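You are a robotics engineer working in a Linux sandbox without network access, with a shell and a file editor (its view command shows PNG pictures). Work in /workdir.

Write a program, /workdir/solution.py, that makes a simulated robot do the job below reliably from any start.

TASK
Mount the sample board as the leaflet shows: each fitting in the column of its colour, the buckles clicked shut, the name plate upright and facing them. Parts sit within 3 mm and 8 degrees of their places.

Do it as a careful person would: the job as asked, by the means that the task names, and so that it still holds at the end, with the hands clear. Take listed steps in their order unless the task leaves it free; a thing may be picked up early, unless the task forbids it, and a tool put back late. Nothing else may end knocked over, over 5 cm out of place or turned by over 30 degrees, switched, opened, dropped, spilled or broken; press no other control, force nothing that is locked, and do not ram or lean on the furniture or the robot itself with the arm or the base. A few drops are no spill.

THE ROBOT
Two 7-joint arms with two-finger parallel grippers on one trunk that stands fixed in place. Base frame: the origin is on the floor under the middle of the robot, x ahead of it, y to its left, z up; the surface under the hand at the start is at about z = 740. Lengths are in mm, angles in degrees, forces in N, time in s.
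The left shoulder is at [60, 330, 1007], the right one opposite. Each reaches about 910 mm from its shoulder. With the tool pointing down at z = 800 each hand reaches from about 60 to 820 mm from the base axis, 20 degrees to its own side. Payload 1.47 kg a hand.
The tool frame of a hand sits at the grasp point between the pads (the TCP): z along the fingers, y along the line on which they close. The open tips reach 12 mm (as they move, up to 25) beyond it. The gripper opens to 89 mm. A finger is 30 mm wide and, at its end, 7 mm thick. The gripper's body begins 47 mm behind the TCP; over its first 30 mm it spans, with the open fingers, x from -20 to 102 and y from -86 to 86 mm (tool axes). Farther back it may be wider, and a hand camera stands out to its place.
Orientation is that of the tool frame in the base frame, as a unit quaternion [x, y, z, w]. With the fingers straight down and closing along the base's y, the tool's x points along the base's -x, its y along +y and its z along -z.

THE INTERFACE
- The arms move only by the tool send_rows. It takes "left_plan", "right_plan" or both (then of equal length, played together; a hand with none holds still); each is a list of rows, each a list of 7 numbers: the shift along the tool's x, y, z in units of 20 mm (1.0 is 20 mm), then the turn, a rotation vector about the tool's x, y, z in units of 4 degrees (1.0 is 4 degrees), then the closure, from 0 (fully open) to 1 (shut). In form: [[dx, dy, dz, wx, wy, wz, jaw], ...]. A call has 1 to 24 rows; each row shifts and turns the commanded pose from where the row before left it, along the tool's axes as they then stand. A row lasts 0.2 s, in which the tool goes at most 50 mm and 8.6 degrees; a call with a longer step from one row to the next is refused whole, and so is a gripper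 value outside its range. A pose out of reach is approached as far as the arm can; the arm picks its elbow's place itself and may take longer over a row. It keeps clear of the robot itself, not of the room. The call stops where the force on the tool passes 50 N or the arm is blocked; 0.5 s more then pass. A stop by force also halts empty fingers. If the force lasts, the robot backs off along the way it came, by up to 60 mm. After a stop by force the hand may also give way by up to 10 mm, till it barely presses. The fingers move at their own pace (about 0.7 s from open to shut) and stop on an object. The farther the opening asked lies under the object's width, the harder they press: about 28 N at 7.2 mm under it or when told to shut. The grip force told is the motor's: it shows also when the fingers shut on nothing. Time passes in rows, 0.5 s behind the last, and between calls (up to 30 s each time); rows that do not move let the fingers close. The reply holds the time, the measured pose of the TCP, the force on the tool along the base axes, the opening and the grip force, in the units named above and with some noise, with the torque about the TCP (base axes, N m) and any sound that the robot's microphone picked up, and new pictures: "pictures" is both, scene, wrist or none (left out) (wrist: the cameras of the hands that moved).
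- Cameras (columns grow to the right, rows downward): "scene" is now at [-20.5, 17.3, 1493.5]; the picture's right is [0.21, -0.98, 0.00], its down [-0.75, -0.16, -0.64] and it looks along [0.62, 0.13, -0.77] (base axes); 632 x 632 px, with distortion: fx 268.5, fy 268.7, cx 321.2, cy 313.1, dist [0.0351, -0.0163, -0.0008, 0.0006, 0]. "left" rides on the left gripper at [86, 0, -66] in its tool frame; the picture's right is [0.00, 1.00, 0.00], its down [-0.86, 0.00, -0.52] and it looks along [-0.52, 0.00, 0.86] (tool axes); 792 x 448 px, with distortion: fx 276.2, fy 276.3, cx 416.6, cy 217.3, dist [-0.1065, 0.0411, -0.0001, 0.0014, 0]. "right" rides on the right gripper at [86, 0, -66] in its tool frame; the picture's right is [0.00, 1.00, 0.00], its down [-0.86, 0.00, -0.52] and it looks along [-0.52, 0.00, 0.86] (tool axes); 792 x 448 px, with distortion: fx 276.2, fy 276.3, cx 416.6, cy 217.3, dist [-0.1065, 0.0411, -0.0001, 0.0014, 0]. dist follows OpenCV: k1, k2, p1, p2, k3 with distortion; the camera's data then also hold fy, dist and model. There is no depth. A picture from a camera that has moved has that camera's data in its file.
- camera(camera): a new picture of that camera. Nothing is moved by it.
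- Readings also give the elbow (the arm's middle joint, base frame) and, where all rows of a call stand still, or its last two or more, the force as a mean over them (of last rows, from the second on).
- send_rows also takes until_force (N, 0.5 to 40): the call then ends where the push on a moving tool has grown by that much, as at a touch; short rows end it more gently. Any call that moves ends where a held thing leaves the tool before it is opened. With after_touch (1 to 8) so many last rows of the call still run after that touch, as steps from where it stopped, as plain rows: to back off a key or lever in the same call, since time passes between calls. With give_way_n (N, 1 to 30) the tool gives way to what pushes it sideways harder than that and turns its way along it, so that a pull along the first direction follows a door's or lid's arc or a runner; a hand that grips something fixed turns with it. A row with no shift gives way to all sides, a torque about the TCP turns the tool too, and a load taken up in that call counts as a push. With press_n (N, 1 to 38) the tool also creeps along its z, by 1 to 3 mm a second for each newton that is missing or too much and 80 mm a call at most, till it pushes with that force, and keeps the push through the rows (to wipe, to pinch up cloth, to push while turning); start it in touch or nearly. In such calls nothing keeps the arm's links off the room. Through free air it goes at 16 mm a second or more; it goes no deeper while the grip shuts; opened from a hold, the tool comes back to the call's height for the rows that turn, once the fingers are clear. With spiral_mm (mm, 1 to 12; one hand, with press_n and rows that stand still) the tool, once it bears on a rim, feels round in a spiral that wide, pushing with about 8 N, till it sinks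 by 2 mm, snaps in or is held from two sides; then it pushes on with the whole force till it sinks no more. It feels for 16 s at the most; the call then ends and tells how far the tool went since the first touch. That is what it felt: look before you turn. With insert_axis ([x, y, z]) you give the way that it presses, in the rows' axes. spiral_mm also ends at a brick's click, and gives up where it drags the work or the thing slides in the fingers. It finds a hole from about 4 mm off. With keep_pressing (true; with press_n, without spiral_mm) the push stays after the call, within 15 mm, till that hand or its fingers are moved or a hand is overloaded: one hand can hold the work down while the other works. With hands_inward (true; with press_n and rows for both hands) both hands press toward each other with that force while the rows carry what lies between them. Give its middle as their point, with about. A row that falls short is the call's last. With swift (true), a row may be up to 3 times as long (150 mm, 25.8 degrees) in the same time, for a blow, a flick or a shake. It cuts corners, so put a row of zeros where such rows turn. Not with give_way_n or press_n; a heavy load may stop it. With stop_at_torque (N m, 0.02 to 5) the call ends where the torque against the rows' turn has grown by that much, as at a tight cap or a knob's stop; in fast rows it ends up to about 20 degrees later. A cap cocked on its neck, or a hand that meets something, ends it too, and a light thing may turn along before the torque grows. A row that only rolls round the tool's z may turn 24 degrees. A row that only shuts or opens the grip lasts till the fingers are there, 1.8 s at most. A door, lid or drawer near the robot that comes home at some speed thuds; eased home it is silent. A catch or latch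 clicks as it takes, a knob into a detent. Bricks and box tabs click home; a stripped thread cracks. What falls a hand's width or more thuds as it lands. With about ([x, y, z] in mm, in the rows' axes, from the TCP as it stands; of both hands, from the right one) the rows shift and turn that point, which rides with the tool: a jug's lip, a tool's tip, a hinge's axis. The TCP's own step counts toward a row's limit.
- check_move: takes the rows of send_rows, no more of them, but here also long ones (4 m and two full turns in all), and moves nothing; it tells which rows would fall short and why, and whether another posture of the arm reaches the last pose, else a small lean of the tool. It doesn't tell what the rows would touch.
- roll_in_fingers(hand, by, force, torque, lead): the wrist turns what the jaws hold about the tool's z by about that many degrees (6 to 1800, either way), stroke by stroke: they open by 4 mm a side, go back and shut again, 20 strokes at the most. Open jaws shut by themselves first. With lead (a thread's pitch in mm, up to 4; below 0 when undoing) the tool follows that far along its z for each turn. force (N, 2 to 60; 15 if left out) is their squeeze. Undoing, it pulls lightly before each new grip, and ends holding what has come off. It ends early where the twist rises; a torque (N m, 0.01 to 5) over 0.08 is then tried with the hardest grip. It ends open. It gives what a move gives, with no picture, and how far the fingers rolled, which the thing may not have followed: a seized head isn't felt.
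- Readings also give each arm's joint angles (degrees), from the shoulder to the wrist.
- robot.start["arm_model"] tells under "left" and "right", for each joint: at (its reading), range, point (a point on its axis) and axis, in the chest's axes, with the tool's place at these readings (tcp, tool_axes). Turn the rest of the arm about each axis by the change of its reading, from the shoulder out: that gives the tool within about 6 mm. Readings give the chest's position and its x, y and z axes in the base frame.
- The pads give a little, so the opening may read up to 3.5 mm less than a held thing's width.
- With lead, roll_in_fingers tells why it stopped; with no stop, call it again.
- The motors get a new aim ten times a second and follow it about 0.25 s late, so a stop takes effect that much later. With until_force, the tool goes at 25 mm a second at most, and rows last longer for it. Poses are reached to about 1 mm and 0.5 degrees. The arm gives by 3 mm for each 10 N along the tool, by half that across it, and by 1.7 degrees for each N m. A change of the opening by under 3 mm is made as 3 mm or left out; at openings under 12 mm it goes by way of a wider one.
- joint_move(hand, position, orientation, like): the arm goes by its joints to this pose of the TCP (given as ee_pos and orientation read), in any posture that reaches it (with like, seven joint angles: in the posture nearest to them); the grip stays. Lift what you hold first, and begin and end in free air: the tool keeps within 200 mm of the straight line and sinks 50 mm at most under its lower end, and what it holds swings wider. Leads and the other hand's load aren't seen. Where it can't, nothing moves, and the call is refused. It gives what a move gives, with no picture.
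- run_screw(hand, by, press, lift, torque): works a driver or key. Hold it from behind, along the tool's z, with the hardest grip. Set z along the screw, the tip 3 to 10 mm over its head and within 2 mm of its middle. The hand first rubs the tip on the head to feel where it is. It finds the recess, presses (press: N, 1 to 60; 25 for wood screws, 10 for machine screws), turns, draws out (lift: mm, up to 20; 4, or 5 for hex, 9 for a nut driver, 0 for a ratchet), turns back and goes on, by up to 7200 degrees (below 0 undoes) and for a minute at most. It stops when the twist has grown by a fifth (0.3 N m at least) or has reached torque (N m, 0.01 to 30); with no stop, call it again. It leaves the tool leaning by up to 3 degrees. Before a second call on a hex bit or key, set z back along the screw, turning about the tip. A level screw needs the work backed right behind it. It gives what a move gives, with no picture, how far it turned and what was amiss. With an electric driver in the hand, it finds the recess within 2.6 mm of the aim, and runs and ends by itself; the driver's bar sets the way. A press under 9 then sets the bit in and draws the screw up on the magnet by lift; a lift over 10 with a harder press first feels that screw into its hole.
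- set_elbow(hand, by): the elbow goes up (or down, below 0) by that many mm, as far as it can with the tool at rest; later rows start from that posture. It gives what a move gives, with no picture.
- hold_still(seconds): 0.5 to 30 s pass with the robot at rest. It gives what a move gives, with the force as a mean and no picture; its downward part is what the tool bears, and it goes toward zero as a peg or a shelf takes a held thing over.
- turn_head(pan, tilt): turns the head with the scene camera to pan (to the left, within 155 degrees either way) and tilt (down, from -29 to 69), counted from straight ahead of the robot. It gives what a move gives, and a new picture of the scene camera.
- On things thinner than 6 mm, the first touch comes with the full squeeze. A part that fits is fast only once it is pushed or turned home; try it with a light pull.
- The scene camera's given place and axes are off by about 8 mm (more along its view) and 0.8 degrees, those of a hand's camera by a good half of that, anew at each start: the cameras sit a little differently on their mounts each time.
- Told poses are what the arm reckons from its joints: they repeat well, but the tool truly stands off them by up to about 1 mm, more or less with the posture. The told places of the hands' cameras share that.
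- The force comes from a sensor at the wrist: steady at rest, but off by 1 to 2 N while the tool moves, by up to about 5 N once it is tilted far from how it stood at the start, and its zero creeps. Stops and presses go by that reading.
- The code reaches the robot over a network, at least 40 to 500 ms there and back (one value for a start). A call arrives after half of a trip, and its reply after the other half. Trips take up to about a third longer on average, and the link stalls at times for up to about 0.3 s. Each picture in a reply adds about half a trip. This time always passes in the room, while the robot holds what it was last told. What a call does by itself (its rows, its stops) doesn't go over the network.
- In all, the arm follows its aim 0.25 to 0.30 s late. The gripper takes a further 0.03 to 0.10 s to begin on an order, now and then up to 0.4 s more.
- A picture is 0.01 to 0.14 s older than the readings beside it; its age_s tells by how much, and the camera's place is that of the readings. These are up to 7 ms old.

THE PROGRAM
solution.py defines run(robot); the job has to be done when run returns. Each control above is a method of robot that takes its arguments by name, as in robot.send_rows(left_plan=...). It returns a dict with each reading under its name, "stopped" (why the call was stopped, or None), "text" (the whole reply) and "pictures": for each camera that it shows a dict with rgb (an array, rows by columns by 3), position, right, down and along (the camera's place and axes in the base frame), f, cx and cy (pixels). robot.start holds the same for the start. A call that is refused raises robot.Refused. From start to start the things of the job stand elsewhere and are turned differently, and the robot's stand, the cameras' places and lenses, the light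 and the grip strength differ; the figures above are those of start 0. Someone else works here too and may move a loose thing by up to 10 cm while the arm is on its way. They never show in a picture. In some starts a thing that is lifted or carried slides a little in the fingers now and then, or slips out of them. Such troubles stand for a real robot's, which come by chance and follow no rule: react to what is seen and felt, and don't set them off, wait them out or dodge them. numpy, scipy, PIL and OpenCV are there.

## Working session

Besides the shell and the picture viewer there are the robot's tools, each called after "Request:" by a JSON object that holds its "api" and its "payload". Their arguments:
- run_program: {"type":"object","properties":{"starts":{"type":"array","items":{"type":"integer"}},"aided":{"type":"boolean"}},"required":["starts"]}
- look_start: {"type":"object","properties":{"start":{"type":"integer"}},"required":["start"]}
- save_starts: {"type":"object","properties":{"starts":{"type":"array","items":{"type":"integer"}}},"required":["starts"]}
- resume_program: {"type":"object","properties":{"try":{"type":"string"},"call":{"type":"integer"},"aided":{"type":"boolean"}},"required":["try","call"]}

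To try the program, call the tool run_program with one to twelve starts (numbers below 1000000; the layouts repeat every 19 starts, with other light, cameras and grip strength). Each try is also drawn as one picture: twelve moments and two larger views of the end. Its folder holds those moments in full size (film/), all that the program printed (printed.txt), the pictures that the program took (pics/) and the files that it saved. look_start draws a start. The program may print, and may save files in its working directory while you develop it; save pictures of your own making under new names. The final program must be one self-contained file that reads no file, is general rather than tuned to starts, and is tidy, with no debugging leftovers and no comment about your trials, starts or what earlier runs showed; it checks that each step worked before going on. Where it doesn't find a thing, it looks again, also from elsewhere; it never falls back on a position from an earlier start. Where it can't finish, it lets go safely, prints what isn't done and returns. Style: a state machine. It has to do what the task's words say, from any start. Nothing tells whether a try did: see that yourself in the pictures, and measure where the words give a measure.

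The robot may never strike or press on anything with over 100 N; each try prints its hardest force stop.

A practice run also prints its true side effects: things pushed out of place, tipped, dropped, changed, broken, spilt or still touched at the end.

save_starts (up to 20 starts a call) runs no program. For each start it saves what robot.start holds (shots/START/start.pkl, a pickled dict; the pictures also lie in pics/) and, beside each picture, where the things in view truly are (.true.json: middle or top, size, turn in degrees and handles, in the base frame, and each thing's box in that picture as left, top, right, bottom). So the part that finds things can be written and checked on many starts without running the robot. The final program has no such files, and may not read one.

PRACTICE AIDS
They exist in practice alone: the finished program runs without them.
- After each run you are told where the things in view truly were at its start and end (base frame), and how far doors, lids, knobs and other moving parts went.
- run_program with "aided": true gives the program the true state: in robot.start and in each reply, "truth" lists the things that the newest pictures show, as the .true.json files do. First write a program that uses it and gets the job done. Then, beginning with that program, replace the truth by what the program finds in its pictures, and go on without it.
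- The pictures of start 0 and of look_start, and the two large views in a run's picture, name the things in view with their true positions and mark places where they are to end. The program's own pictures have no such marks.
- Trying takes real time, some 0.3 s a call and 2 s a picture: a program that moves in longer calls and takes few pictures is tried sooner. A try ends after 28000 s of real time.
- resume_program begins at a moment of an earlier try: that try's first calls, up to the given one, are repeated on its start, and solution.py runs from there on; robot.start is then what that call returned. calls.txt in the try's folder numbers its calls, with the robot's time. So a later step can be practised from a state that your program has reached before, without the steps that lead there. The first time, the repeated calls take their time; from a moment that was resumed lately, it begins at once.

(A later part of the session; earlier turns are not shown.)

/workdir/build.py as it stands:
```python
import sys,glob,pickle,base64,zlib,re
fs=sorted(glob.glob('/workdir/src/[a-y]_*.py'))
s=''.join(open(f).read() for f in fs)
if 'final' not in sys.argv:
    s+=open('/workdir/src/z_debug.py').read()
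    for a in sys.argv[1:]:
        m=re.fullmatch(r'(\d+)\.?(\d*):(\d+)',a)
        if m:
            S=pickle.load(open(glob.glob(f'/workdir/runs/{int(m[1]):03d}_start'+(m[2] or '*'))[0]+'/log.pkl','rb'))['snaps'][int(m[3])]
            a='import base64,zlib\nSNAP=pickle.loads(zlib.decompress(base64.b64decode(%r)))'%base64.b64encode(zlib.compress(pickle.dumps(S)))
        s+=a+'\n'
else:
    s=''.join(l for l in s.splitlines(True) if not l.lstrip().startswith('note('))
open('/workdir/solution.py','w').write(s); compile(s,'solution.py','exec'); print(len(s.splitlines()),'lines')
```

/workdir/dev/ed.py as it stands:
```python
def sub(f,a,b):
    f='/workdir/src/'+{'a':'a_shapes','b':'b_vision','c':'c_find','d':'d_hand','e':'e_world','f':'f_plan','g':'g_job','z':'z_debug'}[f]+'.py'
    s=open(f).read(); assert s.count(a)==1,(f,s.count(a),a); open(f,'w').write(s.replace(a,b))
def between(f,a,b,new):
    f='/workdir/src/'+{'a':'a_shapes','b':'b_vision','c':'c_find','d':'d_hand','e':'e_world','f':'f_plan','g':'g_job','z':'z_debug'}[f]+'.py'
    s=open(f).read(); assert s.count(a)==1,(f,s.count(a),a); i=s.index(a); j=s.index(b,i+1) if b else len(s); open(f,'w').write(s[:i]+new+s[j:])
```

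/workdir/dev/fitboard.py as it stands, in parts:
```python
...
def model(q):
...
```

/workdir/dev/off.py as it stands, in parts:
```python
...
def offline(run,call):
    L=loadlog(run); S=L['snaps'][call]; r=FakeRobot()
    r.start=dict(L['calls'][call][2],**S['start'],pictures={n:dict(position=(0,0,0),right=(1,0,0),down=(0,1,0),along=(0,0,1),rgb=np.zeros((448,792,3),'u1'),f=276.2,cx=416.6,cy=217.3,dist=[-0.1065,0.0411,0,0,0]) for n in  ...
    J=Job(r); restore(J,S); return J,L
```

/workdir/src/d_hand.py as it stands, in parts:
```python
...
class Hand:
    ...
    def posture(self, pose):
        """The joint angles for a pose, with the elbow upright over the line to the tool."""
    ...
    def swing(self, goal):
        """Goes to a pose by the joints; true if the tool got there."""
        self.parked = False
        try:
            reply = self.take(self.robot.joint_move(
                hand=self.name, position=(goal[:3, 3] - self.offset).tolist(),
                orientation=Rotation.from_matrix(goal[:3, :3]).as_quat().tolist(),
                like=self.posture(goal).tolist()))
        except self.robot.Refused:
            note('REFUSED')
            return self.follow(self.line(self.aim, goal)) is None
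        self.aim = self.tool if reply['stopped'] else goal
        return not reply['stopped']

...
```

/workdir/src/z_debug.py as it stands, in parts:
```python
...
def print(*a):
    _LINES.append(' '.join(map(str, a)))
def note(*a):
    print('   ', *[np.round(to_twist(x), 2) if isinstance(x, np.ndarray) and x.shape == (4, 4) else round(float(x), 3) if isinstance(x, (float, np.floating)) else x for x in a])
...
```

```bash
cd /workdir && cat src/g_job.py
```

```text
# ---------------------------------------------------------------- the job

PECKS = [(0, 0), (1.1, 0), (-1.1, 0), (0, 1.1), (0, -1.1),
         (1.1, 1.1), (-1.1, 1.1), (-1.1, -1.1), (1.1, -1.1), (2.3, 0), (-2.3, 0)]
BUCKLE_LENGTH, BUCKLE_MIDDLE = 71.0, 8.5  # closed, and in the plug's frame
MOST_ATTEMPTS, MOST_VAIN_SEARCHES, MOST_INSPECTIONS, MOST_FAULTS = 24, 3, 3, 5


class Job:
    """The state machine. Each state is a method that returns the next one."""

    def __init__(self, robot):
        self.robot = robot
        readings = dict(robot.start)
        self.hands = [Hand(robot, name, readings) for name in ('left', 'right')]
        self.world = World()
        self.planner = Planner(self.world, self.hands)
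        self.first_views = [hand.view_of(hand.first_picture) for hand in self.hands]
        self.part = self.move = self.held = self.sighted = None
        self.attempts = self.vain_searches = self.inspections = 0
        self.shunned = {}

    def run(self):
        state, faults = self.clear_arms, 0
        while state and faults <= MOST_FAULTS:
            try:
                state = state()
            except (self.robot.Refused, ArithmeticError, ValueError, cv2.error) as error:
                print(f'The step {state.__name__} failed: {error}')
                faults += 1
                state = self.regroup if self.part and faults < MOST_FAULTS else self.finish
        missing = [part.name for part in self.world.parts if not part.mounted]
        print('Not mounted: ' + ', '.join(missing) if missing else 'The board is mounted.')

    # -- shared steps

    def travel(self, hand, goal):
        """Takes a hand to goal with the other one out of the way; true if it got there."""
        for other in self.hands:
            if other is not hand:
                self.park(other)
        return self.cross(hand, goal)

    def cross(self, hand, goal):
        """Takes a hand up, across and down to goal; true if it got there."""
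        height = self.world.carry_height()
        if hand.load is not None:
            height = self.world.carry_height(max(-(hand.load @ pose[2, :3]).min() for pose in (hand.aim, goal)))
        if not self.rise(hand, height):
            return False
        over = hand.within_reach(raised(goal, max(0, height - goal[2, 3])))
        if not all(hand.swing(pose) for pose in self.planner.route(hand, over)):
            return False
        return norm(difference(goal, over)) < 0.5 or hand.go(goal)

    def rise(self, hand, height):
        way = height - hand.aim[2, 3]
        return way < 1 or hand.go(raised(hand.aim, min(way, 25)), hand.within_reach(raised(hand.aim, way)))

    def park(self, hand):
        if not hand.parked:
            hand.parked = self.cross(hand, hand.resting_pose())

    def nearest_hand(self, point):
        return min(self.hands, key=lambda hand: norm((hand.shoulder - point)[:2]) + 60 * hand.parked)

    def look_at(self, hand, point, height, windings):
        """A view of a point from above, or None if the hand can't get one."""
        pose = self.planner.viewpoint(hand, point, height, windings)
        return None if pose is None else self.look_from(hand, pose)

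    def look_from(self, hand, pose):
        """A view from a pose with the fingers wide open, or None if the hand can't get there."""
        if not self.travel(hand, pose):
            return None
        if hand.jaw > 0:
            hand.set_opening(JAW_SPAN)
        return hand.look()

    def holding(self):
        return self.move.grip.fits(self.move.hand.opening)

    def let_go(self, pose):
        """Opens the fingers a little and lifts them off the part, which stays at pose."""
        hand = self.move.hand
        hand.set_opening(self.move.grip.width + 7 + 2 * (self.part.kind == 'buckle prong'))
        self.world.held = hand.load = None
        self.part.locate(pose, 1.0)
        hand.go(raised(hand.aim, 25))

    # -- setting up

    def clear_arms(self):
        for hand in sorted(self.hands, key=lambda hand: -hand.side * hand.aim[1, 3]):
            hand.parked = hand.swing(hand.resting_pose())
        return self.find_board

    def find_board(self):
        top = TABLE_Z + BOARD_THICKNESS
        scene = self.robot.start['pictures']['scene']
        views = self.first_views + [View(scene, told_pose(scene))]
        for pan in (0, 25, -25, None):
            found = [spot_board(view, top, (520, 0), 330, range(-45, 46, 5)) for view in views]
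            board, score = max(found, key=lambda entry: entry[1])
            if score > 0.55:
                self.world.board = board
                return self.calibrate
            if pan is not None:
                scene = self.robot.turn_head(pan=pan, tilt=55)['pictures']['scene']
                views = [View(scene, told_pose(scene))]
        print('The board was not found.')
        return self.finish

    def touch_board(self, hand):
        """Feels the height of the board's plain field with the finger tips."""
        spot = apply(self.world.board, (-72, 48 * hand.side, 0))
        self.travel(hand, hand.downward((*spot[:2], CARRY_Z), 30))
        hand.set_opening(22)
        if hand.feel((0, 0, -110), 4, 5):
            hand.go(raised(hand.aim, 5))
            if hand.feel((0, 0, -10), 3, 1):
                hand.correct((0, 0, spot[2] + tip_depth(hand.opening) - hand.tool[2, 3]))

    def calibrate(self):
        """Finds each camera's true mount from views of the board all round."""
        world, views = self.world, []
        for hand, first in zip(self.hands, self.first_views):
            self.touch_board(hand)
            own, sightings = [], []
            for winding, x, y, height in ((15, -30, 40, 900), (95, -40, -40, 930), (175, -20, 0, 880),
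                                          (255, -40, 50, 930), (335, 10, -40, 890)):
                view = self.look_at(hand, apply(world.board, (x, y, 0)), height, [winding])
                if view is None:
                    continue
                yaws = heading(world.board) + np.arange(-4, 5, 2)
                rough, _ = spot_board(view, world.board[2, 3], world.board[:2, 3], 40, yaws, 0.7)
                board, share = fit_board(view, rough, view.hand_mask(25), (14, 10, 7, 4, 2.5, 1.5), (15, 1.0))
                own.append(view)
                if share > 0.5:
                    sightings.append((view.tool, inv(view.pose) @ board))
            if len(sightings) < 3:
                return self.finish
            hand.camera, board = solve_camera(sightings, hand.camera, world.board)
            if hand is self.hands[0]:
                world.board = board
            shift = world.board[:3, 3] - board[:3, 3]
            hand.correct(shift)
            first.tool = raised(first.tool, hand.offset[2])
            for view in own + [first]:
                view.tool = shifted(view.tool, shift)
                view.pose = view.tool @ hand.camera
                world.map_table(view)
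                views.append(view)
            world.find_leaflet()
            world.find_clutter()
        for view in views:
            world.observe(view)
        return self.survey

    def unseen_points(self, focus):
        """The middles of those patches of the table that no view has shown sharply, nearest first."""
        world = self.world
        wanted = world.table_top() & ~world.sharp
        wanted &= np.min([norm(CELLS - hand.shoulder * (1, 1, 0) - (0, 0, TABLE_Z), axis=-1)
                          for hand in self.hands], 0) < 860
        if world.leaflet is not None:
            local = apply(inv(world.leaflet), CELLS)
            wanted &= (local[..., 0] < 0) | (np.abs(local[..., 1]) > LEAFLET_HALF_WIDTH + 20)
        share = cv2.blur(wanted.astype(np.float32), (21, 21))
        points = CELLS[::8, ::8][share[::8, ::8] > 0.45]
        return points[np.argsort(norm(points - focus, axis=1))]

    def sweep(self, focus, windings, side=0):
        """Gives views of the table, outward from focus, till all of it or of one side is seen."""
        for _ in range(30):
            points = self.unseen_points(focus)
            if not np.any(side * points[:, 1] >= 0):
                break
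            view = self.look_at(self.nearest_hand(points[0]), points[0], 950, windings)
            self.world.sharp |= norm(CELLS - points[0], axis=-1) < 90
            if view is not None:
                self.world.map_table(view)
                yield view

    def survey(self):
        for hand in self.hands[::-1]:
            for view in self.sweep(np.array([500, 900 * hand.side, TABLE_Z]), (15, 335, 60), hand.side):
                self.world.observe(view)
                self.world.find_clutter()
        self.world.find_leaflet()
        self.world.find_clutter()
        return self.choose

    # -- finding one part

    def choose(self):
        """Takes up the leaflet's next part and decides what it needs."""
        world = self.world
        part = next((part for part in world.parts if not part.mounted), None)
        if part is None:
            return self.inspect
        if part is not self.part:
            self.part, self.shunned = part, {}
            self.attempts = self.vain_searches = 0
            for other in world.parts:
                other.trust *= 0.8
        self.attempts += 1
        if self.attempts > MOST_ATTEMPTS or self.vain_searches >= MOST_VAIN_SEARCHES:
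            return self.finish
        if part.pose is None:
            return self.search
        if not (part.front_known or world.askew(part)):
            return self.find_front
        if part.kind == 'buckle prong' and world.in_place(part, 2.0) and not part.clicked:
            return self.click
        part.mounted = world.in_place(part)
        return self.choose if part.mounted else self.approach

    def find_front(self):
        """Looks at the plate or a lock from the side, for its lettering or its cross hole."""
        part = self.part
        for hand, pose in self.planner.side_views(part, (-1, 1)):
            view = None if part.pose is None or part.front_known else self.look_from(hand, pose)
            if view is not None:
                self.world.revisit(view, part)
        if part.pose is None or part.front_known or self.attempts < 3:
            return self.choose
        return self.approach

    def examine(self, point):
        """Looks at a place from several sides for the part in any posture; true if it is there."""
        part, world = self.part, self.world
        views = [self.look_from(hand, pose) for hand, pose in self.planner.views_around(point)]
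        views = [view for view in views if view is not None]
        spots, tried = [spot for view in views for spot in world.strays(view, part)], []
        for spot in sorted(spots, key=lambda spot: norm(spot - point)):
            near = [view for view in views if resolution(view, spot) > 0.85 and view.shows(around(spot))]
            if len(near) >= min(2, len(views)) and all(norm(spot - other) > 20 for other in tried):
                tried.append(spot)
                score, pose = world.pin_down(near, part, spot)
                if score > 0.8 - 0.15 * self.vain_searches:
                    world.accept(near, part, pose)
                    return True
        return False

    def search(self):
        """Looks for the part where it was last, then all over the table."""
        part, world = self.part, self.world
        if part.last_seen is not None and self.examine(part.last_seen):
            return self.choose
        focus, tried = world.board[:3, 3] if part.last_seen is None else part.last_seen, []
        world.sharp[:] = False
        for view in self.sweep(focus, (15 + 130 * self.vain_searches, 15)):
            for spot in sorted(world.strays(view, part), key=lambda spot: norm(spot - focus)):
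                if all(norm(spot - other) > 30 for other in tried):
                    tried.append(spot)
                    if self.examine(spot):
                        return self.choose
        self.vain_searches += 1
        return self.choose

    # -- moving one part

    def approach(self):
        """Comes over the part and looks at it once more."""
        part, world = self.part, self.world
        for _ in range(4):
            move = self.move = self.planner.plan(part, self.shunned)
            if move is None:
                self.attempts += 3
                part.lose()
                return self.choose
            hand = move.hand
            tool = part.pose @ move.grip.pose
            if not self.travel(hand, hand.within_reach(raised(tool, max(0, world.carry_height() - tool[2, 3])))):
                return self.shun()
            if world.askew(part):
                return self.grasp
            hand.set_opening(max(move.opening, 60))
            world.revisit(hand.look(), part)
            if part.pose is None:
                return self.choose
            miss = difference(part.pose @ move.grip.pose, tool)
            picked = self.planner.pick(hand, part, part.pose, move.grip, world.obstacles(part))
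            if picked and norm(miss[:3]) < 8 and abs(miss[5]) < 12:
                move.opening = picked[1]
                return self.grasp
        return self.choose

    def shun(self):
        """Makes the grip that failed dearer. A tumbled part may have rolled."""
        key = (self.move.hand, self.move.grip.key)
        self.shunned[key] = self.shunned.get(key, 0) + 6
        if self.world.askew(self.part):
            self.part.lose()
        return self.choose

    def grasp(self):
        part, move, hand = self.part, self.move, self.move.hand
        tool = part.pose @ move.grip.pose
        above = hand.within_reach(raised(tool, max(25, part.top - tool[2, 3] + 38)))
        hand.jaw = 1 - move.opening / JAW_SPAN
        if not hand.go(above):
            return self.shun()
        if hand.feel(tool[:3, 3] - hand.aim[:3, 3], 5, 3) and hand.tool[2, 3] > tool[2, 3] + 1.5:
            hand.go(above)
            return self.shun()
        hand.set_opening(0)
        if not self.holding():
            hand.set_opening(move.opening)
            hand.go(above)
            return self.shun()
        self.held = move.grip.settled(inv(hand.tool) @ part.pose)
        note('grasped', hand.opening, move.grip.width, difference(hand.tool @ self.held, part.pose), difference(hand.tool, tool), hand.force)
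        hand.load = apply(self.held, part.shape.points)
        x, y, _ = apply(inv(self.world.target(part)), part.pose[:3, 3])
        if part.kind == 'buckle prong' and -SLIDE_IN < x < 3 and abs(y) < 4 and not self.world.askew(part):
            hand.feel(self.world.board[:3, 0] * (-SLIDE_IN - x), 6, 2)
        self.world.held, part.pose, self.shunned = part, None, {}
        return self.carry

    def dropped(self):
        hand = self.move.hand
        print(f'The {self.part.name} slipped out of the fingers.')
        self.world.held = hand.load = None
        self.part.lose()
        self.part.last_seen = np.array([*hand.tool[:2, 3], self.world.level(hand.tool[:3, 3]) + 8])
        return self.choose

    def carry(self):
        """Brings the part just over its goal, and looks whether the board is still there."""
        part, move, hand, world = self.part, self.move, self.move.hand, self.world
        goal = move.goal @ frame(-SLIDE_IN * (move.mounts and part.kind == 'buckle prong'))
        tool = raised(goal, HOLDER_HEIGHT[part.kind] * move.mounts + 6) @ inv(self.held)
        over = hand.within_reach(raised(tool, 20))
        arrived = self.travel(hand, over) or (self.holding() and self.travel(hand, over))
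        if arrived and self.holding():
            hand.feel(tool[:3, 3] - hand.aim[:3, 3], 5, 4)
        if not self.holding():
            return self.dropped
        if not arrived:
            return self.put_aside if move.mounts else self.regroup
        if not move.mounts:
            return self.set_down
        view, before = hand.look(), world.board
        self.sighted = world.sight_board(view, view.cover([apply(hand.tool, hand.load)], 6))
        if self.sighted is None:
            self.sighted = world.board
        move.goal = world.board @ inv(before) @ move.goal
        if norm(difference(world.board, before)) > 5:
            return self.carry
        return self.slide_in if part.kind == 'buckle prong' else self.seat

    def set_down(self):
        """Leaves the part on a free spot."""
        part, move, hand = self.part, self.move, self.move.hand
        hand.feel((0, 0, -14), 3, 1.2)
        pose = hand.tool @ self.held
        self.let_go(raised(pose, move.goal[2, 3] - pose[2, 3]))
        if move.grip in part.grips:
            part.locate(frame(*part.pose[:3, 3], heading(part.pose)), 1.0)
        else:
            part.lose()
        return self.choose

    def put_aside(self):
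        """Takes a part that won't go in to a free spot, to be gripped anew."""
        move = self.move
        move.goal = self.planner.landing(move.hand, self.part, move.grip, np.eye(4), move.hand.aim, 0)
        move.mounts = False
        return self.regroup if move.goal is None else self.carry

    def regroup(self):
        """Leaves what is held on whatever is under it, and starts over with that part."""
        if self.world.held:
            hand = self.move.hand
            hand.aim = hand.tool
            hand.feel((0, 0, TABLE_Z - hand.tool[2, 3]), 4, 3)
            self.let_go(hand.tool @ self.held)
        if not self.part.mounted:
            self.part.lose()
        return self.choose

    # -- mounting one part

    def seat(self):
        """Lowers the part over its holder, trying a little to each side where it meets the rim."""
        part, move, hand = self.part, self.move, self.move.hand
        rim = HOLDER_HEIGHT[part.kind]
        for aside in PECKS:
            tool = self.sighted @ inv(self.world.board) @ move.goal @ inv(self.held) @ frame(*aside)
            hand.go(raised(tool, rim + 3.5))
            hand.feel((0, 0, -rim - 5.5), 3, 1.2)
            note('seated', aside, difference(hand.tool, tool), hand.force, hand.opening)
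            if not self.holding():
                return self.dropped
            if hand.tool[2, 3] - tool[2, 3] < min(rim - 2.2, 5):
                self.let_go(move.goal)
                return self.verify
            hand.go(raised(tool, rim + 3.5))
        return self.put_aside

    def slide_in(self):
        """Slides the plug along the board into its housing, as far as it goes freely."""
        part, hand = self.part, self.move.hand
        forward = self.sighted[:3, 0]
        for aside in (0, 1.5, -1.5):
            home = self.sighted @ part.place @ frame(0, aside) @ inv(self.held)
            start = shifted(home, -SLIDE_IN * forward)
            hand.go(raised(start, 4))
            hand.feel((0, 0, -6), 2.5, 1.2)
            note('down', difference(hand.tool, start), hand.force)
            hand.go(raised(start, hand.tool[2, 3] - start[2, 3] + 0.7))
            hand.feel(forward * (SLIDE_IN - 2), 3, 2)
            short = (home[:3, 3] - hand.tool[:3, 3]) @ forward
            note('slid', aside, short, difference(hand.tool, home), hand.force)
            if not self.holding():
                return self.dropped
            if short < 5:
                self.let_go(self.world.target(part) @ frame(-short))
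                return self.click
            hand.feel(forward * (short - SLIDE_IN), 4, 2)
        return self.put_aside

    def click(self):
        """Squeezes the buckle end to end, which leaves the loose board where it is."""
        part, world = self.part, self.world
        tools = [world.target(part) @ frame(BUCKLE_MIDDLE, 0, 2 + tip_depth(BUCKLE_LENGTH), yaw) @ DOWN
                 for yaw in (90, 270)]
        hand, tool = min(itertools.product(self.hands, tools),
                         key=lambda way: 2000 * (not way[0].reaches(way[1])) + 400 * way[0].parked
                         + abs(way[0].winding(way[1]) - way[0].winding(way[0].aim)))
        self.move.hand = hand
        if self.travel(hand, raised(tool, 25)):
            hand.set_opening(BUCKLE_LENGTH + 12)
            if not hand.feel((0, 0, -25), 4, 3) or hand.tool[2, 3] < tool[2, 3] + 2:
                for _ in range(3):
                    hand.heard = ''
                    hand.set_opening(0)
                    part.clicked = 'snap' in hand.heard or -2.5 < hand.opening - BUCKLE_LENGTH < 0.45
                    note('squeezed', hand.opening, hand.readings[hand.name + '_grip_force'], hand.heard)
                    hand.set_opening(BUCKLE_LENGTH + 10)
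                    if part.clicked:
                        break
            hand.go(raised(hand.aim, 25))
        if not part.clicked:
            part.lose()
            return self.choose
        part.locate(world.target(part), 1.0)
        return self.verify

    def confirm(self, view, part, slack):
        """Takes a part as mounted if the view shows it in its place, else as lost."""
        world = self.world
        if part.clicked:
            part.mounted = True
            part = world.housing_of(part)
        if view.shows(part.outline):
            if not (world.track(view, part) and world.in_place(part, slack)):
                part.lose()
            note('confirm', part.name, world.misplacement(part), part.facing)
            part.mounted = part.pose is not None

    def verify(self):
        """Looks whether the part sits in its place; at the plate also from its front."""
        part, hand, world = self.part, self.move.hand, self.world
        hand.go(hand.within_reach(raised(hand.aim, 20)))
        view = hand.look()
        if part.kind == 'name plate':
            for hand, pose in self.planner.side_views(part, (-1,)):
                view = self.look_from(hand, pose) or view
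        world.line_up(view)
        self.confirm(view, part, 1.0)
        if not part.mounted:
            part.lose()
        return self.choose

    def inspect(self):
        """Looks over the whole board once more."""
        world = self.world
        self.inspections += 1
        if self.inspections > MOST_INSPECTIONS:
            return self.finish
        for side in (-1, 1):
            point = apply(world.board, (-10, 50 * side, 0))
            view = self.look_at(self.nearest_hand(point), point, 890, (175, 95, 255, 15))
            if view is not None:
                world.line_up(view)
                for part in world.parts:
                    if part.mounted and not part.clicked and side * part.place[1, 3] >= 0:
                        self.confirm(view, part, 1.3)
        return self.finish if all(part.mounted for part in world.parts) else self.choose

    def finish(self):
        """Lets go of what is held and takes both hands away."""
        if self.world.held:
            self.regroup()
        for hand in self.hands:
            self.park(hand)


def run(robot):
    Job(robot).run()
```

```bash
cd /workdir && cat src/z_debug.py; cat dev/lg.py; cat dev/off.py; cat dev/sumr.sh; cat dev/inject.py; ls runs dev
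```

```text
import pickle, time, traceback
np.set_printoptions(precision=2, suppress=True, linewidth=220)
LOG = {'views': [], 'notes': []}
import builtins
_LINES = []
def print(*a):
    _LINES.append(' '.join(map(str, a)))
def note(*a):
    print('   ', *[np.round(to_twist(x), 2) if isinstance(x, np.ndarray) and x.shape == (4, 4) else round(float(x), 3) if isinstance(x, (float, np.floating)) else x for x in a])
class Spy:
    def __init__(s, r): s.r = r; s.start = r.start; s.Refused = r.Refused; s.n = 0; s.truth = None
    def __getattr__(s, k):
        def call(**kw):
            s.n += 1; rep = getattr(s.r, k)(**kw)
            if rep.get('truth'): s.truth = rep['truth']
            st = rep.get('stopped')
            LOG.setdefault('calls',{})[s.n]=(k,kw,{a:b for a,b in rep.items() if a not in ('pictures','truth','text')})
            if st and 'as much as was asked' not in st: print('    STOP', s.n, k, st[:260])
            if 'fell short' in rep.get('text', '') or 'out of reach' in rep.get('text', ''): print('    SHORT', s.n, rep['text'][:300])
            if rep.get('heard'): print('    SOUND', s.n, rep['heard'])
            return rep
        return call
_look = Hand.look
def _dlook(self):
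    v = _look(self); J = JOB
    LOG['views'].append(dict(call=self.robot.n, hand=self.name, state=J.state_name, pose=v.pose, tool=v.tool, opening=v.opening, board=J.world.board,
        part=J.part.name if J.part else None, held=J.held if J.world.held else None, truth=self.robot.truth,
        parts={p.name: (p.pose, p.mounted) for p in J.world.parts}))
    return v
Hand.look = _dlook
def snapshot(J):
    w=J.world
    return dict(board=w.board, leaflet=w.leaflet, tall=w.tall.astype('f'), clutter=w.clutter.astype('f'), maps=[np.packbits(m) for m in (w.mat,w.seen,w.sharp)],
        parts=[{k:v for k,v in p.__dict__.items() if k not in ('shape','grips','cloud','place','turns','yaws')} for p in w.parts],
        hands=[dict(offset=h.offset,camera=h.camera,jaw=h.jaw,aim=h.aim,parked=h.parked) for h in J.hands],
        start={k:J.robot.start[k] for k in ('arm_model','chest position')})
def restore(J,S):
    w=J.world; w.board,w.leaflet,w.tall,w.clutter=S['board'],S['leaflet'],S['tall'],S['clutter']
    w.mat,w.seen,w.sharp=[np.unpackbits(m)[:w.mat.size].reshape(w.mat.shape)>0 for m in S['maps']]
    for p,d in zip(w.parts,S['parts']):
        p.__dict__.update(d)
        if p.pose is not None: p.locate(p.pose,p.trust)
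    for h,d in zip(J.hands,S['hands']): h.__dict__.update(d)
def run(robot):
    global JOB
    robot = Spy(robot)
    if SNAP: robot.start=dict(robot.start,**SNAP['start'],pictures={n:dict(position=(0,0,0),right=(1,0,0),down=(0,1,0),along=(0,0,1),rgb=np.zeros((448,792,3),'u1'),f=276.2,cx=416.6,cy=217.3,dist=[-0.1065,0.0411,0,0,0]) for n in ('left','right')}); robot.n=SNAP['call']
    J = JOB = Job(robot); state = J.clear_arms; LOG['snaps']={}
    if SNAP: restore(J,SNAP); state=J.choose
    try:
        if SETUP: state=SETUP(J) or state
        while state:
            J.state_name = state.__name__; t0 = time.process_time(); n0 = robot.n
            if J.state_name=='choose':
                LOG['snaps'][n0]=dict(snapshot(J),call=n0)
            nxt = state(); R = J.hands[0].readings
            h = J.move.hand if J.move else J.hands[0]
            if J.state_name != 'choose':
                print(f"[{n0}-{robot.n}] t={R['time_s']:.0f} cpu={time.process_time()-t0:.1f} {J.state_name} {J.part.name if J.part else ''} {h.name} J={np.round(R[h.name+'_joint angles']).astype(int).tolist()}")
            if J.state_name == 'approach' and J.move:
                m = J.move; note('plan', 'mounts' if m.mounts else f'RELAY {m.goal[:3,3]}', 'cost', m.cost, 'gripyaw', m.grip.key[0]*15, 'pitch', m.grip.pitch, 'open', m.opening, 'facing', J.part.facing, None if J.part.pose is None else J.part.pose)
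            if J.state_name == 'survey':
                note('board', J.world.board, 'leaflet', J.world.leaflet, 'clutter', len(J.world.clutter))
                for hd in J.hands: note(hd.name, hd.camera, hd.offset)
                for p in J.world.parts: note(p.name, None if p.pose is None else np.r_[p.pose[:3, 3], heading(p.pose)], p.trust, p.facing)
                LOG['maps'] = (J.world.mat.copy(), J.world.seen.copy(), J.world.clutter, J.world.tall)
            if STOP_AT and STOP_AT(J): break
            state = nxt
    except Exception:
        print(traceback.format_exc())
    pickle.dump(LOG, open('log.pkl', 'wb')); open('log.txt', 'w').write('\n'.join(_LINES) + '\n')
    builtins.print('unmounted:', [p.name for p in J.world.parts if not p.mounted], 'snaps', sum('SOUND' in l and 'snap' in l for l in _LINES))
SNAP = SETUP = None
STOP_AT = None
import sys,glob,json,pickle,time
exec(''.join(open(f).read() for f in sorted(glob.glob('/workdir/src/[a-g]_*.py'))))
np.set_printoptions(precision=2,suppress=True,linewidth=200)
def note(*a): print(*a)
def rundir(n):
    n=str(n); r,_,s=n.partition('.')
    return glob.glob(f'/workdir/runs/{int(r):03d}_start'+(s or '*'))[0]
def loadlog(n):
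    L=pickle.load(open(rundir(n)+'/log.pkl','rb'))
    fs=[f[:-4] for f in glob.glob(rundir(n)+'/pics/*.png') if '/000_' not in f and 'scene' not in f]
    fs.sort(key=lambda f:int(f.split('/')[-1].split('_')[0]))
    for e,f in zip(L['views'],fs[max(0,len(fs)-len(L['views'])):]): e['file']=f
    return L
def getview(e):
    b=e['file']
    p=json.load(open(b+'.json')); p['rgb']=cv2.imread(b+'.png')[...,::-1]
    return View(p,e['pose'] if 'pose' in e else e['told']@e['mount'],e['tool'],e['opening'])
W0=World(); PART={p.name:p for p in W0.parts}
def truth(e,name):
    t=[t for t in e['truth'] or [] if t['name']==name]
    return (t[0]['centre'],t[0].get('yaw'),t[0].get('tilt')) if t else None
def overlay(v,things,c,half=60,z=3,label=''):
    c=np.clip(np.array(c).astype(int),half,v.size-half); box=np.r_[c-half,c+half]
    big=cv2.resize(crop(v.rgb,box),None,fx=z,fy=z,interpolation=cv2.INTER_CUBIC)
    v2=View.__new__(View); v2.__dict__.update(v.__dict__); v2.focal=v.focal*z; v2.centre=(v.centre+.5)*z-.5
    for (S,P),col in zip(things,[(0,255,255),(255,0,0),(0,255,0),(255,255,0)]):
        s=paint(v2,S,P,box*z,1)[...,:3]@np.float32([1,.6,.3]); e=cv2.Laplacian(s,cv2.CV_32F)<-0.2
        big[e]=big[e]*0.45+np.array(col)*0.55
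    big=np.ascontiguousarray(np.clip(big,0,255).astype(np.uint8)); cv2.putText(big,label,(2,12),0,0.45,(255,255,0),1)
    return big
def sheet(tiles,cols=4,out='v/a.png'):
    tiles=list(tiles)
    while len(tiles)%cols: tiles.append(tiles[0]*0)
    cv2.imwrite('/workdir/'+out,np.vstack([np.hstack(tiles[i:i+cols]) for i in range(0,len(tiles),cols)])[...,::-1])
# offline job from a snapshot
exec(open('/workdir/dev/lg.py').read())
_src=open('/workdir/src/z_debug.py').read()
exec(_src[_src.index('def restore'):_src.index('def run(')])
class FakeRobot:
    class Refused(Exception): pass
def offline(run,call):
    L=loadlog(run); S=L['snaps'][call]; r=FakeRobot()
    r.start=dict(L['calls'][call][2],**S['start'],pictures={n:dict(position=(0,0,0),right=(1,0,0),down=(0,1,0),along=(0,0,1),rgb=np.zeros((448,792,3),'u1'),f=276.2,cx=416.6,cy=217.3,dist=[-0.1065,0.0411,0,0,0]) for n in ('left','right')})
    J=Job(r); restore(J,S); return J,L
#!/bin/bash
# usage: sumr.sh rundir
for d in "$@"; do f=$d/log.txt; [ -f $f ] || f=$d/printed.txt
echo "== $d"; grep "STOP\|SHORT\|SOUND\|REFUSED\|search \|RELAY\|slipped\|put_aside\|regroup\|Traceback\|Error\|mounted\|failed\|pinned\|INJECTED" $f | grep -v "SOUND.*snap" | cut -c1-170
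echo "pecks: $(grep -c seated $f) approaches: $(grep -c '] t=.* approach' $f) grasps: $(grep -c '] t=.* grasp' $f) slid: $(grep -c 'slid ' $f) snaps: $(grep -c 'SOUND.*snap' $f) last: $(grep '] t=' $f | tail -1 | cut -c1-40)"; done
_carry = Job.carry
_rng = np.random.default_rng(SEED)
def carry(J):
    i = J.world.parts.index(J.part)
    if i not in DROPS or not J.move.mounts: return _carry(J)
    DROPS.remove(i); hand = J.move.hand
    J.rise(hand, CARRY_Z)
    goal = J.move.goal @ inv(J.held); goal = hand.within_reach(raised(goal, CARRY_Z - goal[2,3]))
    way = J.planner.route(hand, goal)
    arc = [p for a, b in zip([hand.aim] + way, way) for p in hand.arc(a, b)]
    k = min(int(_rng.uniform(0, 1) * len(arc)), len(arc) - 2)
    at = hand.within_reach(raised(arc[k], CARRY_Z - arc[k][2,3]))
    d = (arc[k+1] - arc[k])[:3,3] * (1,1,0); d /= norm(d) + 1e-9; v = _rng.uniform(3, 25)
    if clearance(shifted(at, d*v*4), 89, J.world.tall) < 25: v = 0
    J.travel(hand, at)
    rows = [(at[:3,:3].T @ d * v/20).tolist() + [0,0,0, 1.0 if n < 1 else 1 - (J.move.grip.width+14)/JAW_SPAN] for n in range(4)]
    hand.take(hand.robot.send_rows(**{hand.name+'_plan': rows})); hand.aim = hand.tool; hand.jaw = 1.0
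    hand.follow([hand.aim]*3); print('INJECTED', J.part.name, hand.tool[:3,3], v)
    return J.dropped
Job.carry = carry
dev:
base.py
board0.pkl
chain.py
colstat.py
drops.py
ed.py
elbow.py
fitboard.py
geo.py
inject.py
lg.py
locks.pkl
locks.py
mont.py
off.py
shares.py
sumr.sh
t1.py
t2.py
t3.py
t4.py
t5.py
t6.py
t7.py
t8.py
t9.py
t_fit.py
t_id.py
tfind.py
tlock.py
wall.py
x_hyst.py
x_plug.py

runs:
002_start0
003_start0
004_start0
005_start0
006_start0
007_start0
008_start0
009_start0
010_start0
011_start0
012_start1
012_start2
013_start3
013_start4
013_start5
013_start6
014_start100
014_start101
014_start102
014_start103
014_start104
014_start105
014_start106
014_start107
014_start108
014_start109
014_start110
014_start111
015_start6
016_start6
017_start6
018_start6
019_start10
019_start13
019_start16
019_start8
022_start202
022_start208
022_start209
022_start216
022_start224
022_start226
023_start216
```

```bash
cd /workdir && grep -n -B8 -A6 REFUSED runs/022_start208/log.txt | cut -c1-220; echo; grep -n -B8 -A8 REFUSED runs/022_start202/log.txt | cut -c1-220; python - <<'E'
import pickle
for r in ('208','202'):
    L=pickle.load(open(f'runs/022_start{r}/log.pkl','rb')); print(r,list(L['snaps']))
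E
cat runs/022_start208/calls.txt | sed -n 100,115p
```

```text
55-    track white barrel lock [-0.09  0.16  0.    0.    0.    0.  ] 0.927 0.953
56-    confirm white barrel lock (np.float64(0.18235275076205237), np.float64(0.9479330893624933)) 0.6
57-[99-101] t=191 cpu=0.1 verify white barrel lock right J=[26, 55, 5, 54, 1, 79, -152]
58-    track purple barrel lock [0.06 0.03 0.   0.   0.   0.  ] 0.898 0.882
59-[101-105] t=202 cpu=1.1 approach purple barrel lock right J=[7, 65, -3, 37, 12, 73, 112]
60-    plan RELAY [535.  25. 756.] cost 23.794 gripyaw 345 pitch -10 open 28.0 facing 0.6 [ 786.19 -214.    740.      0.      0.     86.92]
61-    grasped 15.9 16 [-0.25  0.08  0.    0.   -0.    0.  ] [-0.28 -0.09  0.77 -0.05  0.05 -0.13] [-0.2 -0.1  0.5]
62-[105-108] t=207 cpu=0.0 grasp purple barrel lock right J=[8, 70, -3, 40, 13, 66, 110]
63:    REFUSED
64-[108-114] t=221 cpu=0.0 carry purple barrel lock right J=[6, 39, 39, 102, -43, 48, -98]
65-[114-117] t=225 cpu=0.0 set_down purple barrel lock right J=[5, 37, 40, 102, -42, 50, -100]
66-    track purple barrel lock [-0.44  0.2   0.    0.    0.    0.  ] 0.908 0.944
67-[117-121] t=231 cpu=0.4 approach purple barrel lock right J=[38, 31, -1, 95, 0, 54, -144]
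68-    plan mounts cost 0.038 gripyaw 0 pitch 0 open 28.0 facing 0.6 [534.21  24.35 756.     0.     0.     2.42]
69-    grasped 15.9 16 [-0.02  0.51 -0.    0.   -0.   -0.  ] [ 0.17  0.59 -0.51 -0.12  0.11  0.1 ] [-0.1 -0.4  0.5]

88-    pinned orange barrel lock [523.18 191.57 764.  ] 0.734 378.543 [528.91 187.38 755.35   0.96   0.16 -13.81]
89-[154-214] t=381 cpu=5.6 search orange barrel lock right J=[-8, 55, 0, 37, -1, 88, -165]
90-    pinned orange barrel lock [524.34 183.11 764.  ] 0.782 379.229 [ 529.13  187.58  784.94   29.83 -177.31    0.88]
91-[214-221] t=394 cpu=2.3 search orange barrel lock right J=[48, 63, -3, 37, 3, 80, 6]
92-[221-222] t=401 cpu=1.0 approach orange barrel lock right J=[50, 35, -2, 100, 134, 13, -140]
93-    plan RELAY [610.03 190.   754.82] cost 33.747 gripyaw 240 pitch 55 open 28.016 facing 0.0 [ 529.13  187.58  784.94   29.83 -177.31    0.88]
94-    grasped 16.1 16.016 [-0.17  0.1  -0.   -0.   -0.    0.  ] [-0.18  0.14  0.82 -0.25  0.01 -0.06] [-0.2 -0.2 -0.7]
95-[222-225] t=406 cpu=0.0 grasp orange barrel lock right J=[53, 41, -5, 99, 140, 18, -146]
96:    REFUSED
97-    SHORT 228 time_s: 412.8
98-left_ee_pos: [310.2, 399.6, 949.7]
99-left_orientation: [-0.305, 0.952, 0.002, 0.0]
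100-left_contact_force: [0.5, -0.1, -0.1]
101-left_moment: [0.01, 0.08, 0.0]
102-left_width: 88.7
103-left_grip_force: 0.0
104-left_joint angles: [-13.4, -43.2, -1.8, 155.8, -1.5, 67.4, -158.7]
208 [62, 84, 101, 117, 135, 149, 168, 177, 198, 217, 231, 250, 268, 286, 304, 322, 340, 358, 376, 395, 413, 441, 479, 508]
202 [68, 72, 94, 111, 119, 136, 154, 214, 221, 241, 249, 262, 270, 291, 309, 328, 346, 365, 383, 401, 420, 439, 457, 475, 493, 517, 545, 574, 602]
100 189.8 s send_rows
101 190.8 s send_rows
102 192.8 s send_rows
103 199.6 s joint_move
104 200.8 s send_rows
105 201.6 s send_rows
106 203.1 s send_rows
107 205.9 s send_rows
108 207.1 s send_rows
109 209.1 s send_rows
110 214.6 s send_rows
111 218.2 s send_rows
112 219.2 s send_rows
113 220.8 s send_rows
114 223.3 s send_rows
115 224.3 s send_rows
```

```bash
cd /workdir && python - <<'E'
exec(open('dev/ed.py').read())
sub('d',"""        except self.robot.Refused:
            note('REFUSED')
""","""        except self.robot.Refused as refusal:
            note('REFUSED', str(refusal), self.aim, goal, self.posture(goal))
""")
E
python build.py "22.208:101" "STOP_AT=lambda J: J.state_name=='carry'"
```

```text
2469 lines
```

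Request:
{"api": "resume_program", "payload": {"try": "022_start208", "call": 101}}

```text
start 208: the program ran to its end; ended at 220 s after 13 calls; force stops 0; side effects: sb purple lock is still touched; picture: runs/024_start208/film.png
truly, at the start (base frame, mm): orange buckle housing middle [429.0, 459.0, 746.0], turned -89.0 degrees; orange strap slider middle [636.0, 298.0, 744.0], turned -15.0 degrees; orange strap ring middle [560.0, 432.0, 744.0], turned -117.0 degrees; orange barrel lock middle [460.0, -361.0, 755.0], turned 78.0 degrees; orange cord end middle [409.0, -321.0, 749.0], turned -49.0 degrees; purple buckle housing middle [597.0, -136.0, 746.0], turned -94.0 degrees; purple strap slider middle [367.0, 471.0, 744.0], turned -64.0 degrees; purple strap ring middle [643.0, 411.0, 744.0], turned -73.0 degrees; purple barrel lock middle [786.0, -214.0, 755.0], turned -1.0 degrees; purple cord end middle [692.0, -164.0, 749.0], turned 162.0 degrees; white buckle housing middle [502.0, 342.0, 746.0], turned -86.0 degrees; white strap slider middle [446.0, -159.0, 744.0], turned -20.0 degrees; white strap ring middle [418.0, 322.0, 744.0], turned 65.0 degrees; white barrel lock middle [719.0, 37.0, 755.0], turned 116.0 degrees; white cord end middle [586.0, 263.0, 749.0], turned 22.0 degrees; name plate middle [663.0, -226.0, 756.0], turned 20.0 degrees
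truly, at the end (base frame, mm): orange buckle housing middle [429.0, 459.0, 746.0], turned -89.0 degrees; orange strap slider middle [636.0, 298.0, 744.0], turned -15.0 degrees; orange strap ring middle [560.0, 432.0, 744.0], turned -117.0 degrees; orange barrel lock middle [460.0, -361.0, 755.0], turned 78.0 degrees; orange cord end middle [409.0, -321.0, 749.0], turned -49.0 degrees; purple buckle housing middle [597.0, -136.0, 746.0], turned -94.0 degrees; purple strap slider middle [367.0, 471.0, 744.0], turned -64.0 degrees; purple strap ring middle [643.0, 411.0, 744.0], turned -73.0 degrees; purple barrel lock middle [535.0, 26.0, 777.0], turned -90.0 degrees; purple cord end middle [692.0, -164.0, 749.0], turned 162.0 degrees; white buckle housing middle [502.0, 342.0, 746.0], turned -86.0 degrees; white strap slider middle [446.0, -159.0, 744.0], turned -20.0 degrees; white strap ring middle [418.0, 322.0, 744.0], turned 65.0 degrees; white barrel lock middle [631.0, -3.0, 771.0], turned -90.0 degrees; white cord end middle [586.0, 263.0, 749.0], turned 22.0 degrees; name plate middle [658.0, 71.0, 773.0], turned -90.0 degrees
unmounted: ['purple barrel lock', 'orange barrel lock', 'white cord end', 'purple cord end', 'orange cord end', 'white strap ring', 'purple strap ring', 'orange strap ring', 'white strap slider', 'purple strap slider', 'orange strap slider', 'white buckle housing', 'purple buckle housing', 'orange buckle housing', 'white buckle prong', 'purple buckle prong', 'orange buckle prong'] snaps 0
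```

```bash
cd /workdir && cat runs/024_start208/log.txt | cut -c1-700; python - <<'E'
exec(open('dev/off.py').read())
J,L=offline('22.208',101)
for n in range(103,115):
    if n in L['calls']:
        k,kw,r=L['calls'][n]; print(n,k,{a:np.round(b,2) for a,b in kw.items() if a in('position','like')},r['right_ee_pos'],r['right_joint angles'])
print(J.hands[1].model['range'])
E
```

```text
    track purple barrel lock [-0.09  0.23  0.    0.    0.    0.  ] 0.893 0.843
[101-105] t=201 cpu=1.5 approach purple barrel lock right J=[7, 66, 0, 36, 10, 74, 114]
    plan RELAY [535.  25. 756.] cost 23.794 gripyaw 345 pitch -10 open 28.0 facing 0.6 [ 786.04 -213.79  740.      0.      0.     89.44]
    grasped 15.9 16 [ 0.74 -0.2   0.    0.    0.    0.  ] [ 0.5  -0.3   2.07 -0.21 -0.25  0.04] [-1.  -0.3  3.6]
[105-108] t=208 cpu=0.0 grasp purple barrel lock right J=[6, 70, 0, 39, 10, 67, 109]
    REFUSED it found no way there; nothing moved [ 782.24 -213.9   845.   -103.92  136.81    9.09] [535.43  25.1  845.    21.74 168.84  -2.31] [  39.15   27.51    0.    102.38  -11.52   45.05 -118.38]
[108-114] t=220 cpu=0.1 carry purple barrel lock right J=[7, 39, 38, 101, -43, 48, -99]
103 joint_move {'position': array([ 786.23, -212.84,  844.91]), 'like': array([  6.42,  66.3 ,  -0.  ,  35.45,   9.36,  74.06, 113.53])} [786.2, -212.8, 845.1] [7.4, 65.4, -2.9, 37.1, 12.1, 73.3, 112.5]
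104 send_rows {} [786.2, -212.7, 845.2] [7.4, 65.4, -2.9, 37.1, 12.1, 73.3, 112.5]
105 send_rows {} [786.2, -212.8, 845.2] [7.4, 65.4, -2.9, 37.1, 12.1, 73.3, 112.5]
106 send_rows {} [786.1, -212.8, 808.0] [7.4, 67.6, -2.6, 39.1, 12.3, 69.6, 110.8]
107 send_rows {} [786.0, -212.9, 778.2] [7.5, 69.6, -2.6, 40.2, 12.6, 66.4, 110.2]
108 send_rows {} [786.0, -212.9, 778.1] [7.5, 69.6, -2.6, 40.2, 12.6, 66.4, 110.3]
109 send_rows {} [784.1, -212.9, 844.3] [7.4, 65.4, -2.9, 37.2, 12.2, 73.6, 111.5]
111 send_rows {} [613.1, -49.6, 845.3] [13.5, 44.0, 23.7, 75.9, -24.7, 71.6, -37.6]
112 send_rows {} [535.1, 24.5, 845.9] [3.8, 34.5, 41.9, 101.2, -39.5, 52.3, -100.8]
113 send_rows {} [534.8, 24.8, 821.0] [4.9, 36.9, 40.3, 101.6, -41.6, 50.0, -99.7]
114 send_rows {} [535.3, 24.5, 801.2] [5.8, 38.8, 38.8, 101.9, -43.3, 48.1, -98.5]
[[-175.0, 175.0], [-116.0, 118.0], [-175.0, 175.0], [-3.0, 181.0], [-175.0, 175.0], [-95.0, 178.0], [-175.0, 175.0]]
```

```bash
cd /workdir && sed -n 45,92p runs/022_start202/log.txt | cut -c1-220; grep -h "confirm.*lock" runs/019*/log.txt runs/022*/log.txt | cut -c1-150
```

```text
[88-94] t=176 cpu=0.3 verify name plate right J=[40, 34, 0, 88, 0, 58, -140]
    track white barrel lock [ 0.7  -0.13  0.    0.    0.    0.  ] 0.973 0.881
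[94-97] t=182 cpu=0.2 approach white barrel lock right J=[22, -34, 0, 169, 0, 45, -13]
    plan mounts cost 0.976 gripyaw 180 pitch 0 open 28.0 facing 0.6 [ 294.71 -237.7   740.      0.      0.     34.49]
    grasped 16.1 16 [ 0.11 -0.16 -0.    0.    0.    0.  ] [ 0.11 -0.32 -0.2   0.22  0.07  0.17] [-0.2  0.1  0.3]
[97-100] t=187 cpu=0.0 grasp white barrel lock right J=[22, -17, 0, 173, 0, 24, -14]
    board [-0.21  0.2   0.38 -0.    0.02  0.25] 0.737
[100-105] t=195 cpu=0.1 carry white barrel lock right J=[36, 31, -1, 102, 0, 47, -145]
    seated (0, 0) [ 0.11  0.38 -0.16 -0.01  0.14  0.03] [-0.6 -0.1  2.7] 16.1
[105-109] t=201 cpu=0.0 seat white barrel lock right J=[35, 30, 0, 102, 0, 48, -146]
    board [ 0.06  0.18  0.34 -0.   -0.01  0.23] 0.78
    track white barrel lock [0.13 0.26 0.   0.   0.   0.  ] 0.906 0.9
    confirm white barrel lock (inf, inf) 0.0
[109-111] t=203 cpu=0.1 verify white barrel lock right J=[35, 28, 0, 102, 0, 51, -145]
    pinned white barrel lock [528.71  -0.05 764.  ] 0.899 132.613 [529.69  -2.51 755.22  -0.77   0.22  -0.78]
[111-119] t=214 cpu=3.0 search white barrel lock right J=[33, 30, 0, 93, 0, 56, 33]
    track purple barrel lock [0.15 0.6  0.   0.   0.   0.  ] 0.928 0.94
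[119-122] t=222 cpu=0.4 approach purple barrel lock right J=[7, 3, 0, 135, 0, 42, -53]
    plan mounts cost 0.64 gripyaw 180 pitch 0 open 28.0 facing 0.6 [ 487.   -276.63  740.      0.      0.     66.84]
    grasped 16.1 16 [ 0.19 -0.08  0.    0.   -0.    0.  ] [-0.09 -0.49 -0.2  -0.03 -0.16  0.06] [-0.2  0.   0.3]
[122-125] t=228 cpu=0.0 grasp purple barrel lock right J=[6, 13, 1, 137, 0, 30, -59]
    board [0.09 0.19 0.12 0.03 0.01 0.27] 0.725
[125-130] t=235 cpu=0.1 carry purple barrel lock right J=[41, 42, 1, 85, 0, 54, -138]
    seated (0, 0) [ 0.06  0.39 -0.02  0.04  0.08  0.22] [-0.3  0.   0.7] 16.1
[130-134] t=241 cpu=0.0 seat purple barrel lock right J=[41, 41, 1, 84, -1, 55, -138]
    board [-0.27  0.04  0.03  0.02  0.    0.33] 0.733
    track purple barrel lock [-0.08  0.46  0.    0.    0.    0.  ] 0.706 0.908
    confirm purple barrel lock (np.float64(0.46585158308089414), np.float64(2.386501308512578)) 0.6
[134-136] t=242 cpu=0.1 verify purple barrel lock right J=[41, 39, 2, 83, -1, 58, -138]
    track orange barrel lock [-0.05 -0.34  0.    0.    0.    0.  ] 0.947 0.973
[136-140] t=248 cpu=0.2 approach orange barrel lock right J=[23, 34, 1, 90, 0, 56, -42]
    plan mounts cost 0.688 gripyaw 180 pitch 0 open 28.0 facing 0.6 [617.75 -79.77 740.     0.     0.    64.9 ]
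    grasped 16.1 16 [-0.  0.  0. -0. -0. -0.] [-0.03 -0.55 -0.6   0.23  0.28 -0.22] [-0.2  0.1  0.3]
[140-143] t=254 cpu=0.0 grasp orange barrel lock right J=[23, 41, 1, 92, 0, 48, -40]
    board [ 0.11 -0.25  0.45 -0.03  0.04  0.26] 0.768
[143-148] t=262 cpu=0.1 carry orange barrel lock right J=[46, 59, 3, 54, -3, 68, -130]
    seated (0, 0) [ 0.04  0.12 -0.62  0.04 -0.24 -0.05] [-0.3 -0.1  2.3] 16.1
[148-152] t=267 cpu=0.0 seat orange barrel lock right J=[46, 58, 3, 54, -3, 68, -131]
    board [ 0.36  0.1  -0.07  0.07  0.    0.24] 0.773
    track orange barrel lock [-0.46 -0.01  0.    0.    0.    0.  ] 0.763 0.969
    confirm orange barrel lock (inf, inf) 0.0
[152-154] t=269 cpu=0.1 verify orange barrel lock right J=[46, 57, 3, 52, -3, 71, -131]
    pinned orange barrel lock [523.82 182.89 764.  ] 0.791 375.651 [528.49 187.39 784.95 -23.93 171.57   5.66]
    pinned orange barrel lock [523.18 191.57 764.  ] 0.734 378.543 [528.91 187.38 755.35   0.96   0.16 -13.81]
[154-214] t=381 cpu=5.6 search orange barrel lock right J=[-8, 55, 0, 37, -1, 88, -165]
    pinned orange barrel lock [524.34 183.11 764.  ] 0.782 379.229 [ 529.13  187.58  784.94   29.83 -177.31    0.88]
[214-221] t=394 cpu=2.3 search orange barrel lock right J=[48, 63, -3, 37, 3, 80, 6]
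[221-222] t=401 cpu=1.0 approach orange barrel lock right J=[50, 35, -2, 100, 134, 13, -140]
    confirm white barrel lock (inf, inf) 0.0
    confirm purple barrel lock (np.float64(0.46585158308089414), np.float64(2.386501308512578)) 0.6
    confirm orange barrel lock (inf, inf) 0.0
    confirm orange barrel lock (np.float64(0.5920936270099022), np.float64(0.07427783515814212)) 0.6
    confirm white barrel lock (np.float64(0.6438152444582868), np.float64(0.05868741225941676)) 0.6
    confirm purple barrel lock (np.float64(0.7070880366565873), np.float64(2.3865013085125213)) 0.6
    confirm orange barrel lock (np.float64(0.42945063837112674), np.float64(0.07427783515814212)) 0.6
    confirm white barrel lock (np.float64(0.18235275076205237), np.float64(0.9479330893624933)) 0.6
    confirm purple barrel lock (np.float64(0.39975393024083505), np.float64(1.0434751647483722)) 0.6
    confirm orange barrel lock (np.float64(0.29213231509903603), np.float64(0.1764989864968527)) 0.6
    confirm white barrel lock (np.float64(0.43161122510016675), np.float64(0.9479330893624933)) 0.6
    confirm purple barrel lock (np.float64(0.37566008259908035), np.float64(1.0434751647483722)) 0.6
    confirm orange barrel lock (np.float64(0.6540889408199445), np.float64(0.1764989864968527)) 0.6
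    confirm white barrel lock (np.float64(0.2598296148624347), np.float64(4.994612670355167)) 0.6
    confirm purple barrel lock (np.float64(0.3405195881720987), np.float64(2.094314214512252)) 0.6
    confirm orange barrel lock (np.float64(0.4970120819386604), np.float64(0.8823224550030488)) 0.6
    confirm white barrel lock (np.float64(0.48585148766980624), np.float64(4.994612670355167)) 0.6
    confirm purple barrel lock (np.float64(0.005678590545850871), np.float64(2.094314214512252)) 0.6
    confirm orange barrel lock (np.float64(0.5974113001205804), np.float64(0.8823224550030488)) 0.6
    confirm white barrel lock (np.float64(0.5591776041488157), np.float64(3.333316771841112)) 0.6
    confirm purple barrel lock (np.float64(0.06483559797453566), np.float64(2.8741430548610936)) 0.6
    confirm orange barrel lock (np.float64(0.7318560785785797), np.float64(1.6682170870267896)) 0.6
    confirm white barrel lock (np.float64(0.3234661393981443), np.float64(3.3333167718410834)) 0.6
    confirm purple barrel lock (np.float64(0.2692377486153799), np.float64(2.8741430548610936)) 0.6
    confirm orange barrel lock (np.float64(0.7633331310151409), np.float64(1.6682170870267328)) 0.6
    confirm white barrel lock (np.float64(0.641084105720068), np.float64(0.9081282277822993)) 0.6
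    confirm purple barrel lock (np.float64(0.3785234460072448), np.float64(0.5009856153113219)) 0.6
    confirm orange barrel lock (np.float64(0.6058521249990378), np.float64(1.374487461342028)) 0.6
    confirm white barrel lock (np.float64(0.5832444757375951), np.float64(0.9081282277822993)) 0.6
    confirm purple barrel lock (np.float64(0.31545308686258405), np.float64(0.5009856153112935)) 0.6
    confirm white barrel lock (np.float64(0.7296685881241171), np.float64(5.1203689488559405)) 0.6
    confirm purple barrel lock (np.float64(0.30369659730520704), np.float64(2.666515787382167)) 0.6
    confirm orange barrel lock (np.float64(0.3342966613447267), np.float64(3.8568295593123594)) 0.6
    confirm white barrel lock (np.float64(0.5647948402438938), np.float64(5.1203689488559405)) 0.6
    confirm purple barrel lock (np.float64(0.4945875941929019), np.float64(2.666515787382167)) 0.6
    confirm orange barrel lock (np.float64(0.6721182938406024), np.float64(3.8568295593123594)) 0.6grep: runs/019*/log.txt: No such file or directory
```

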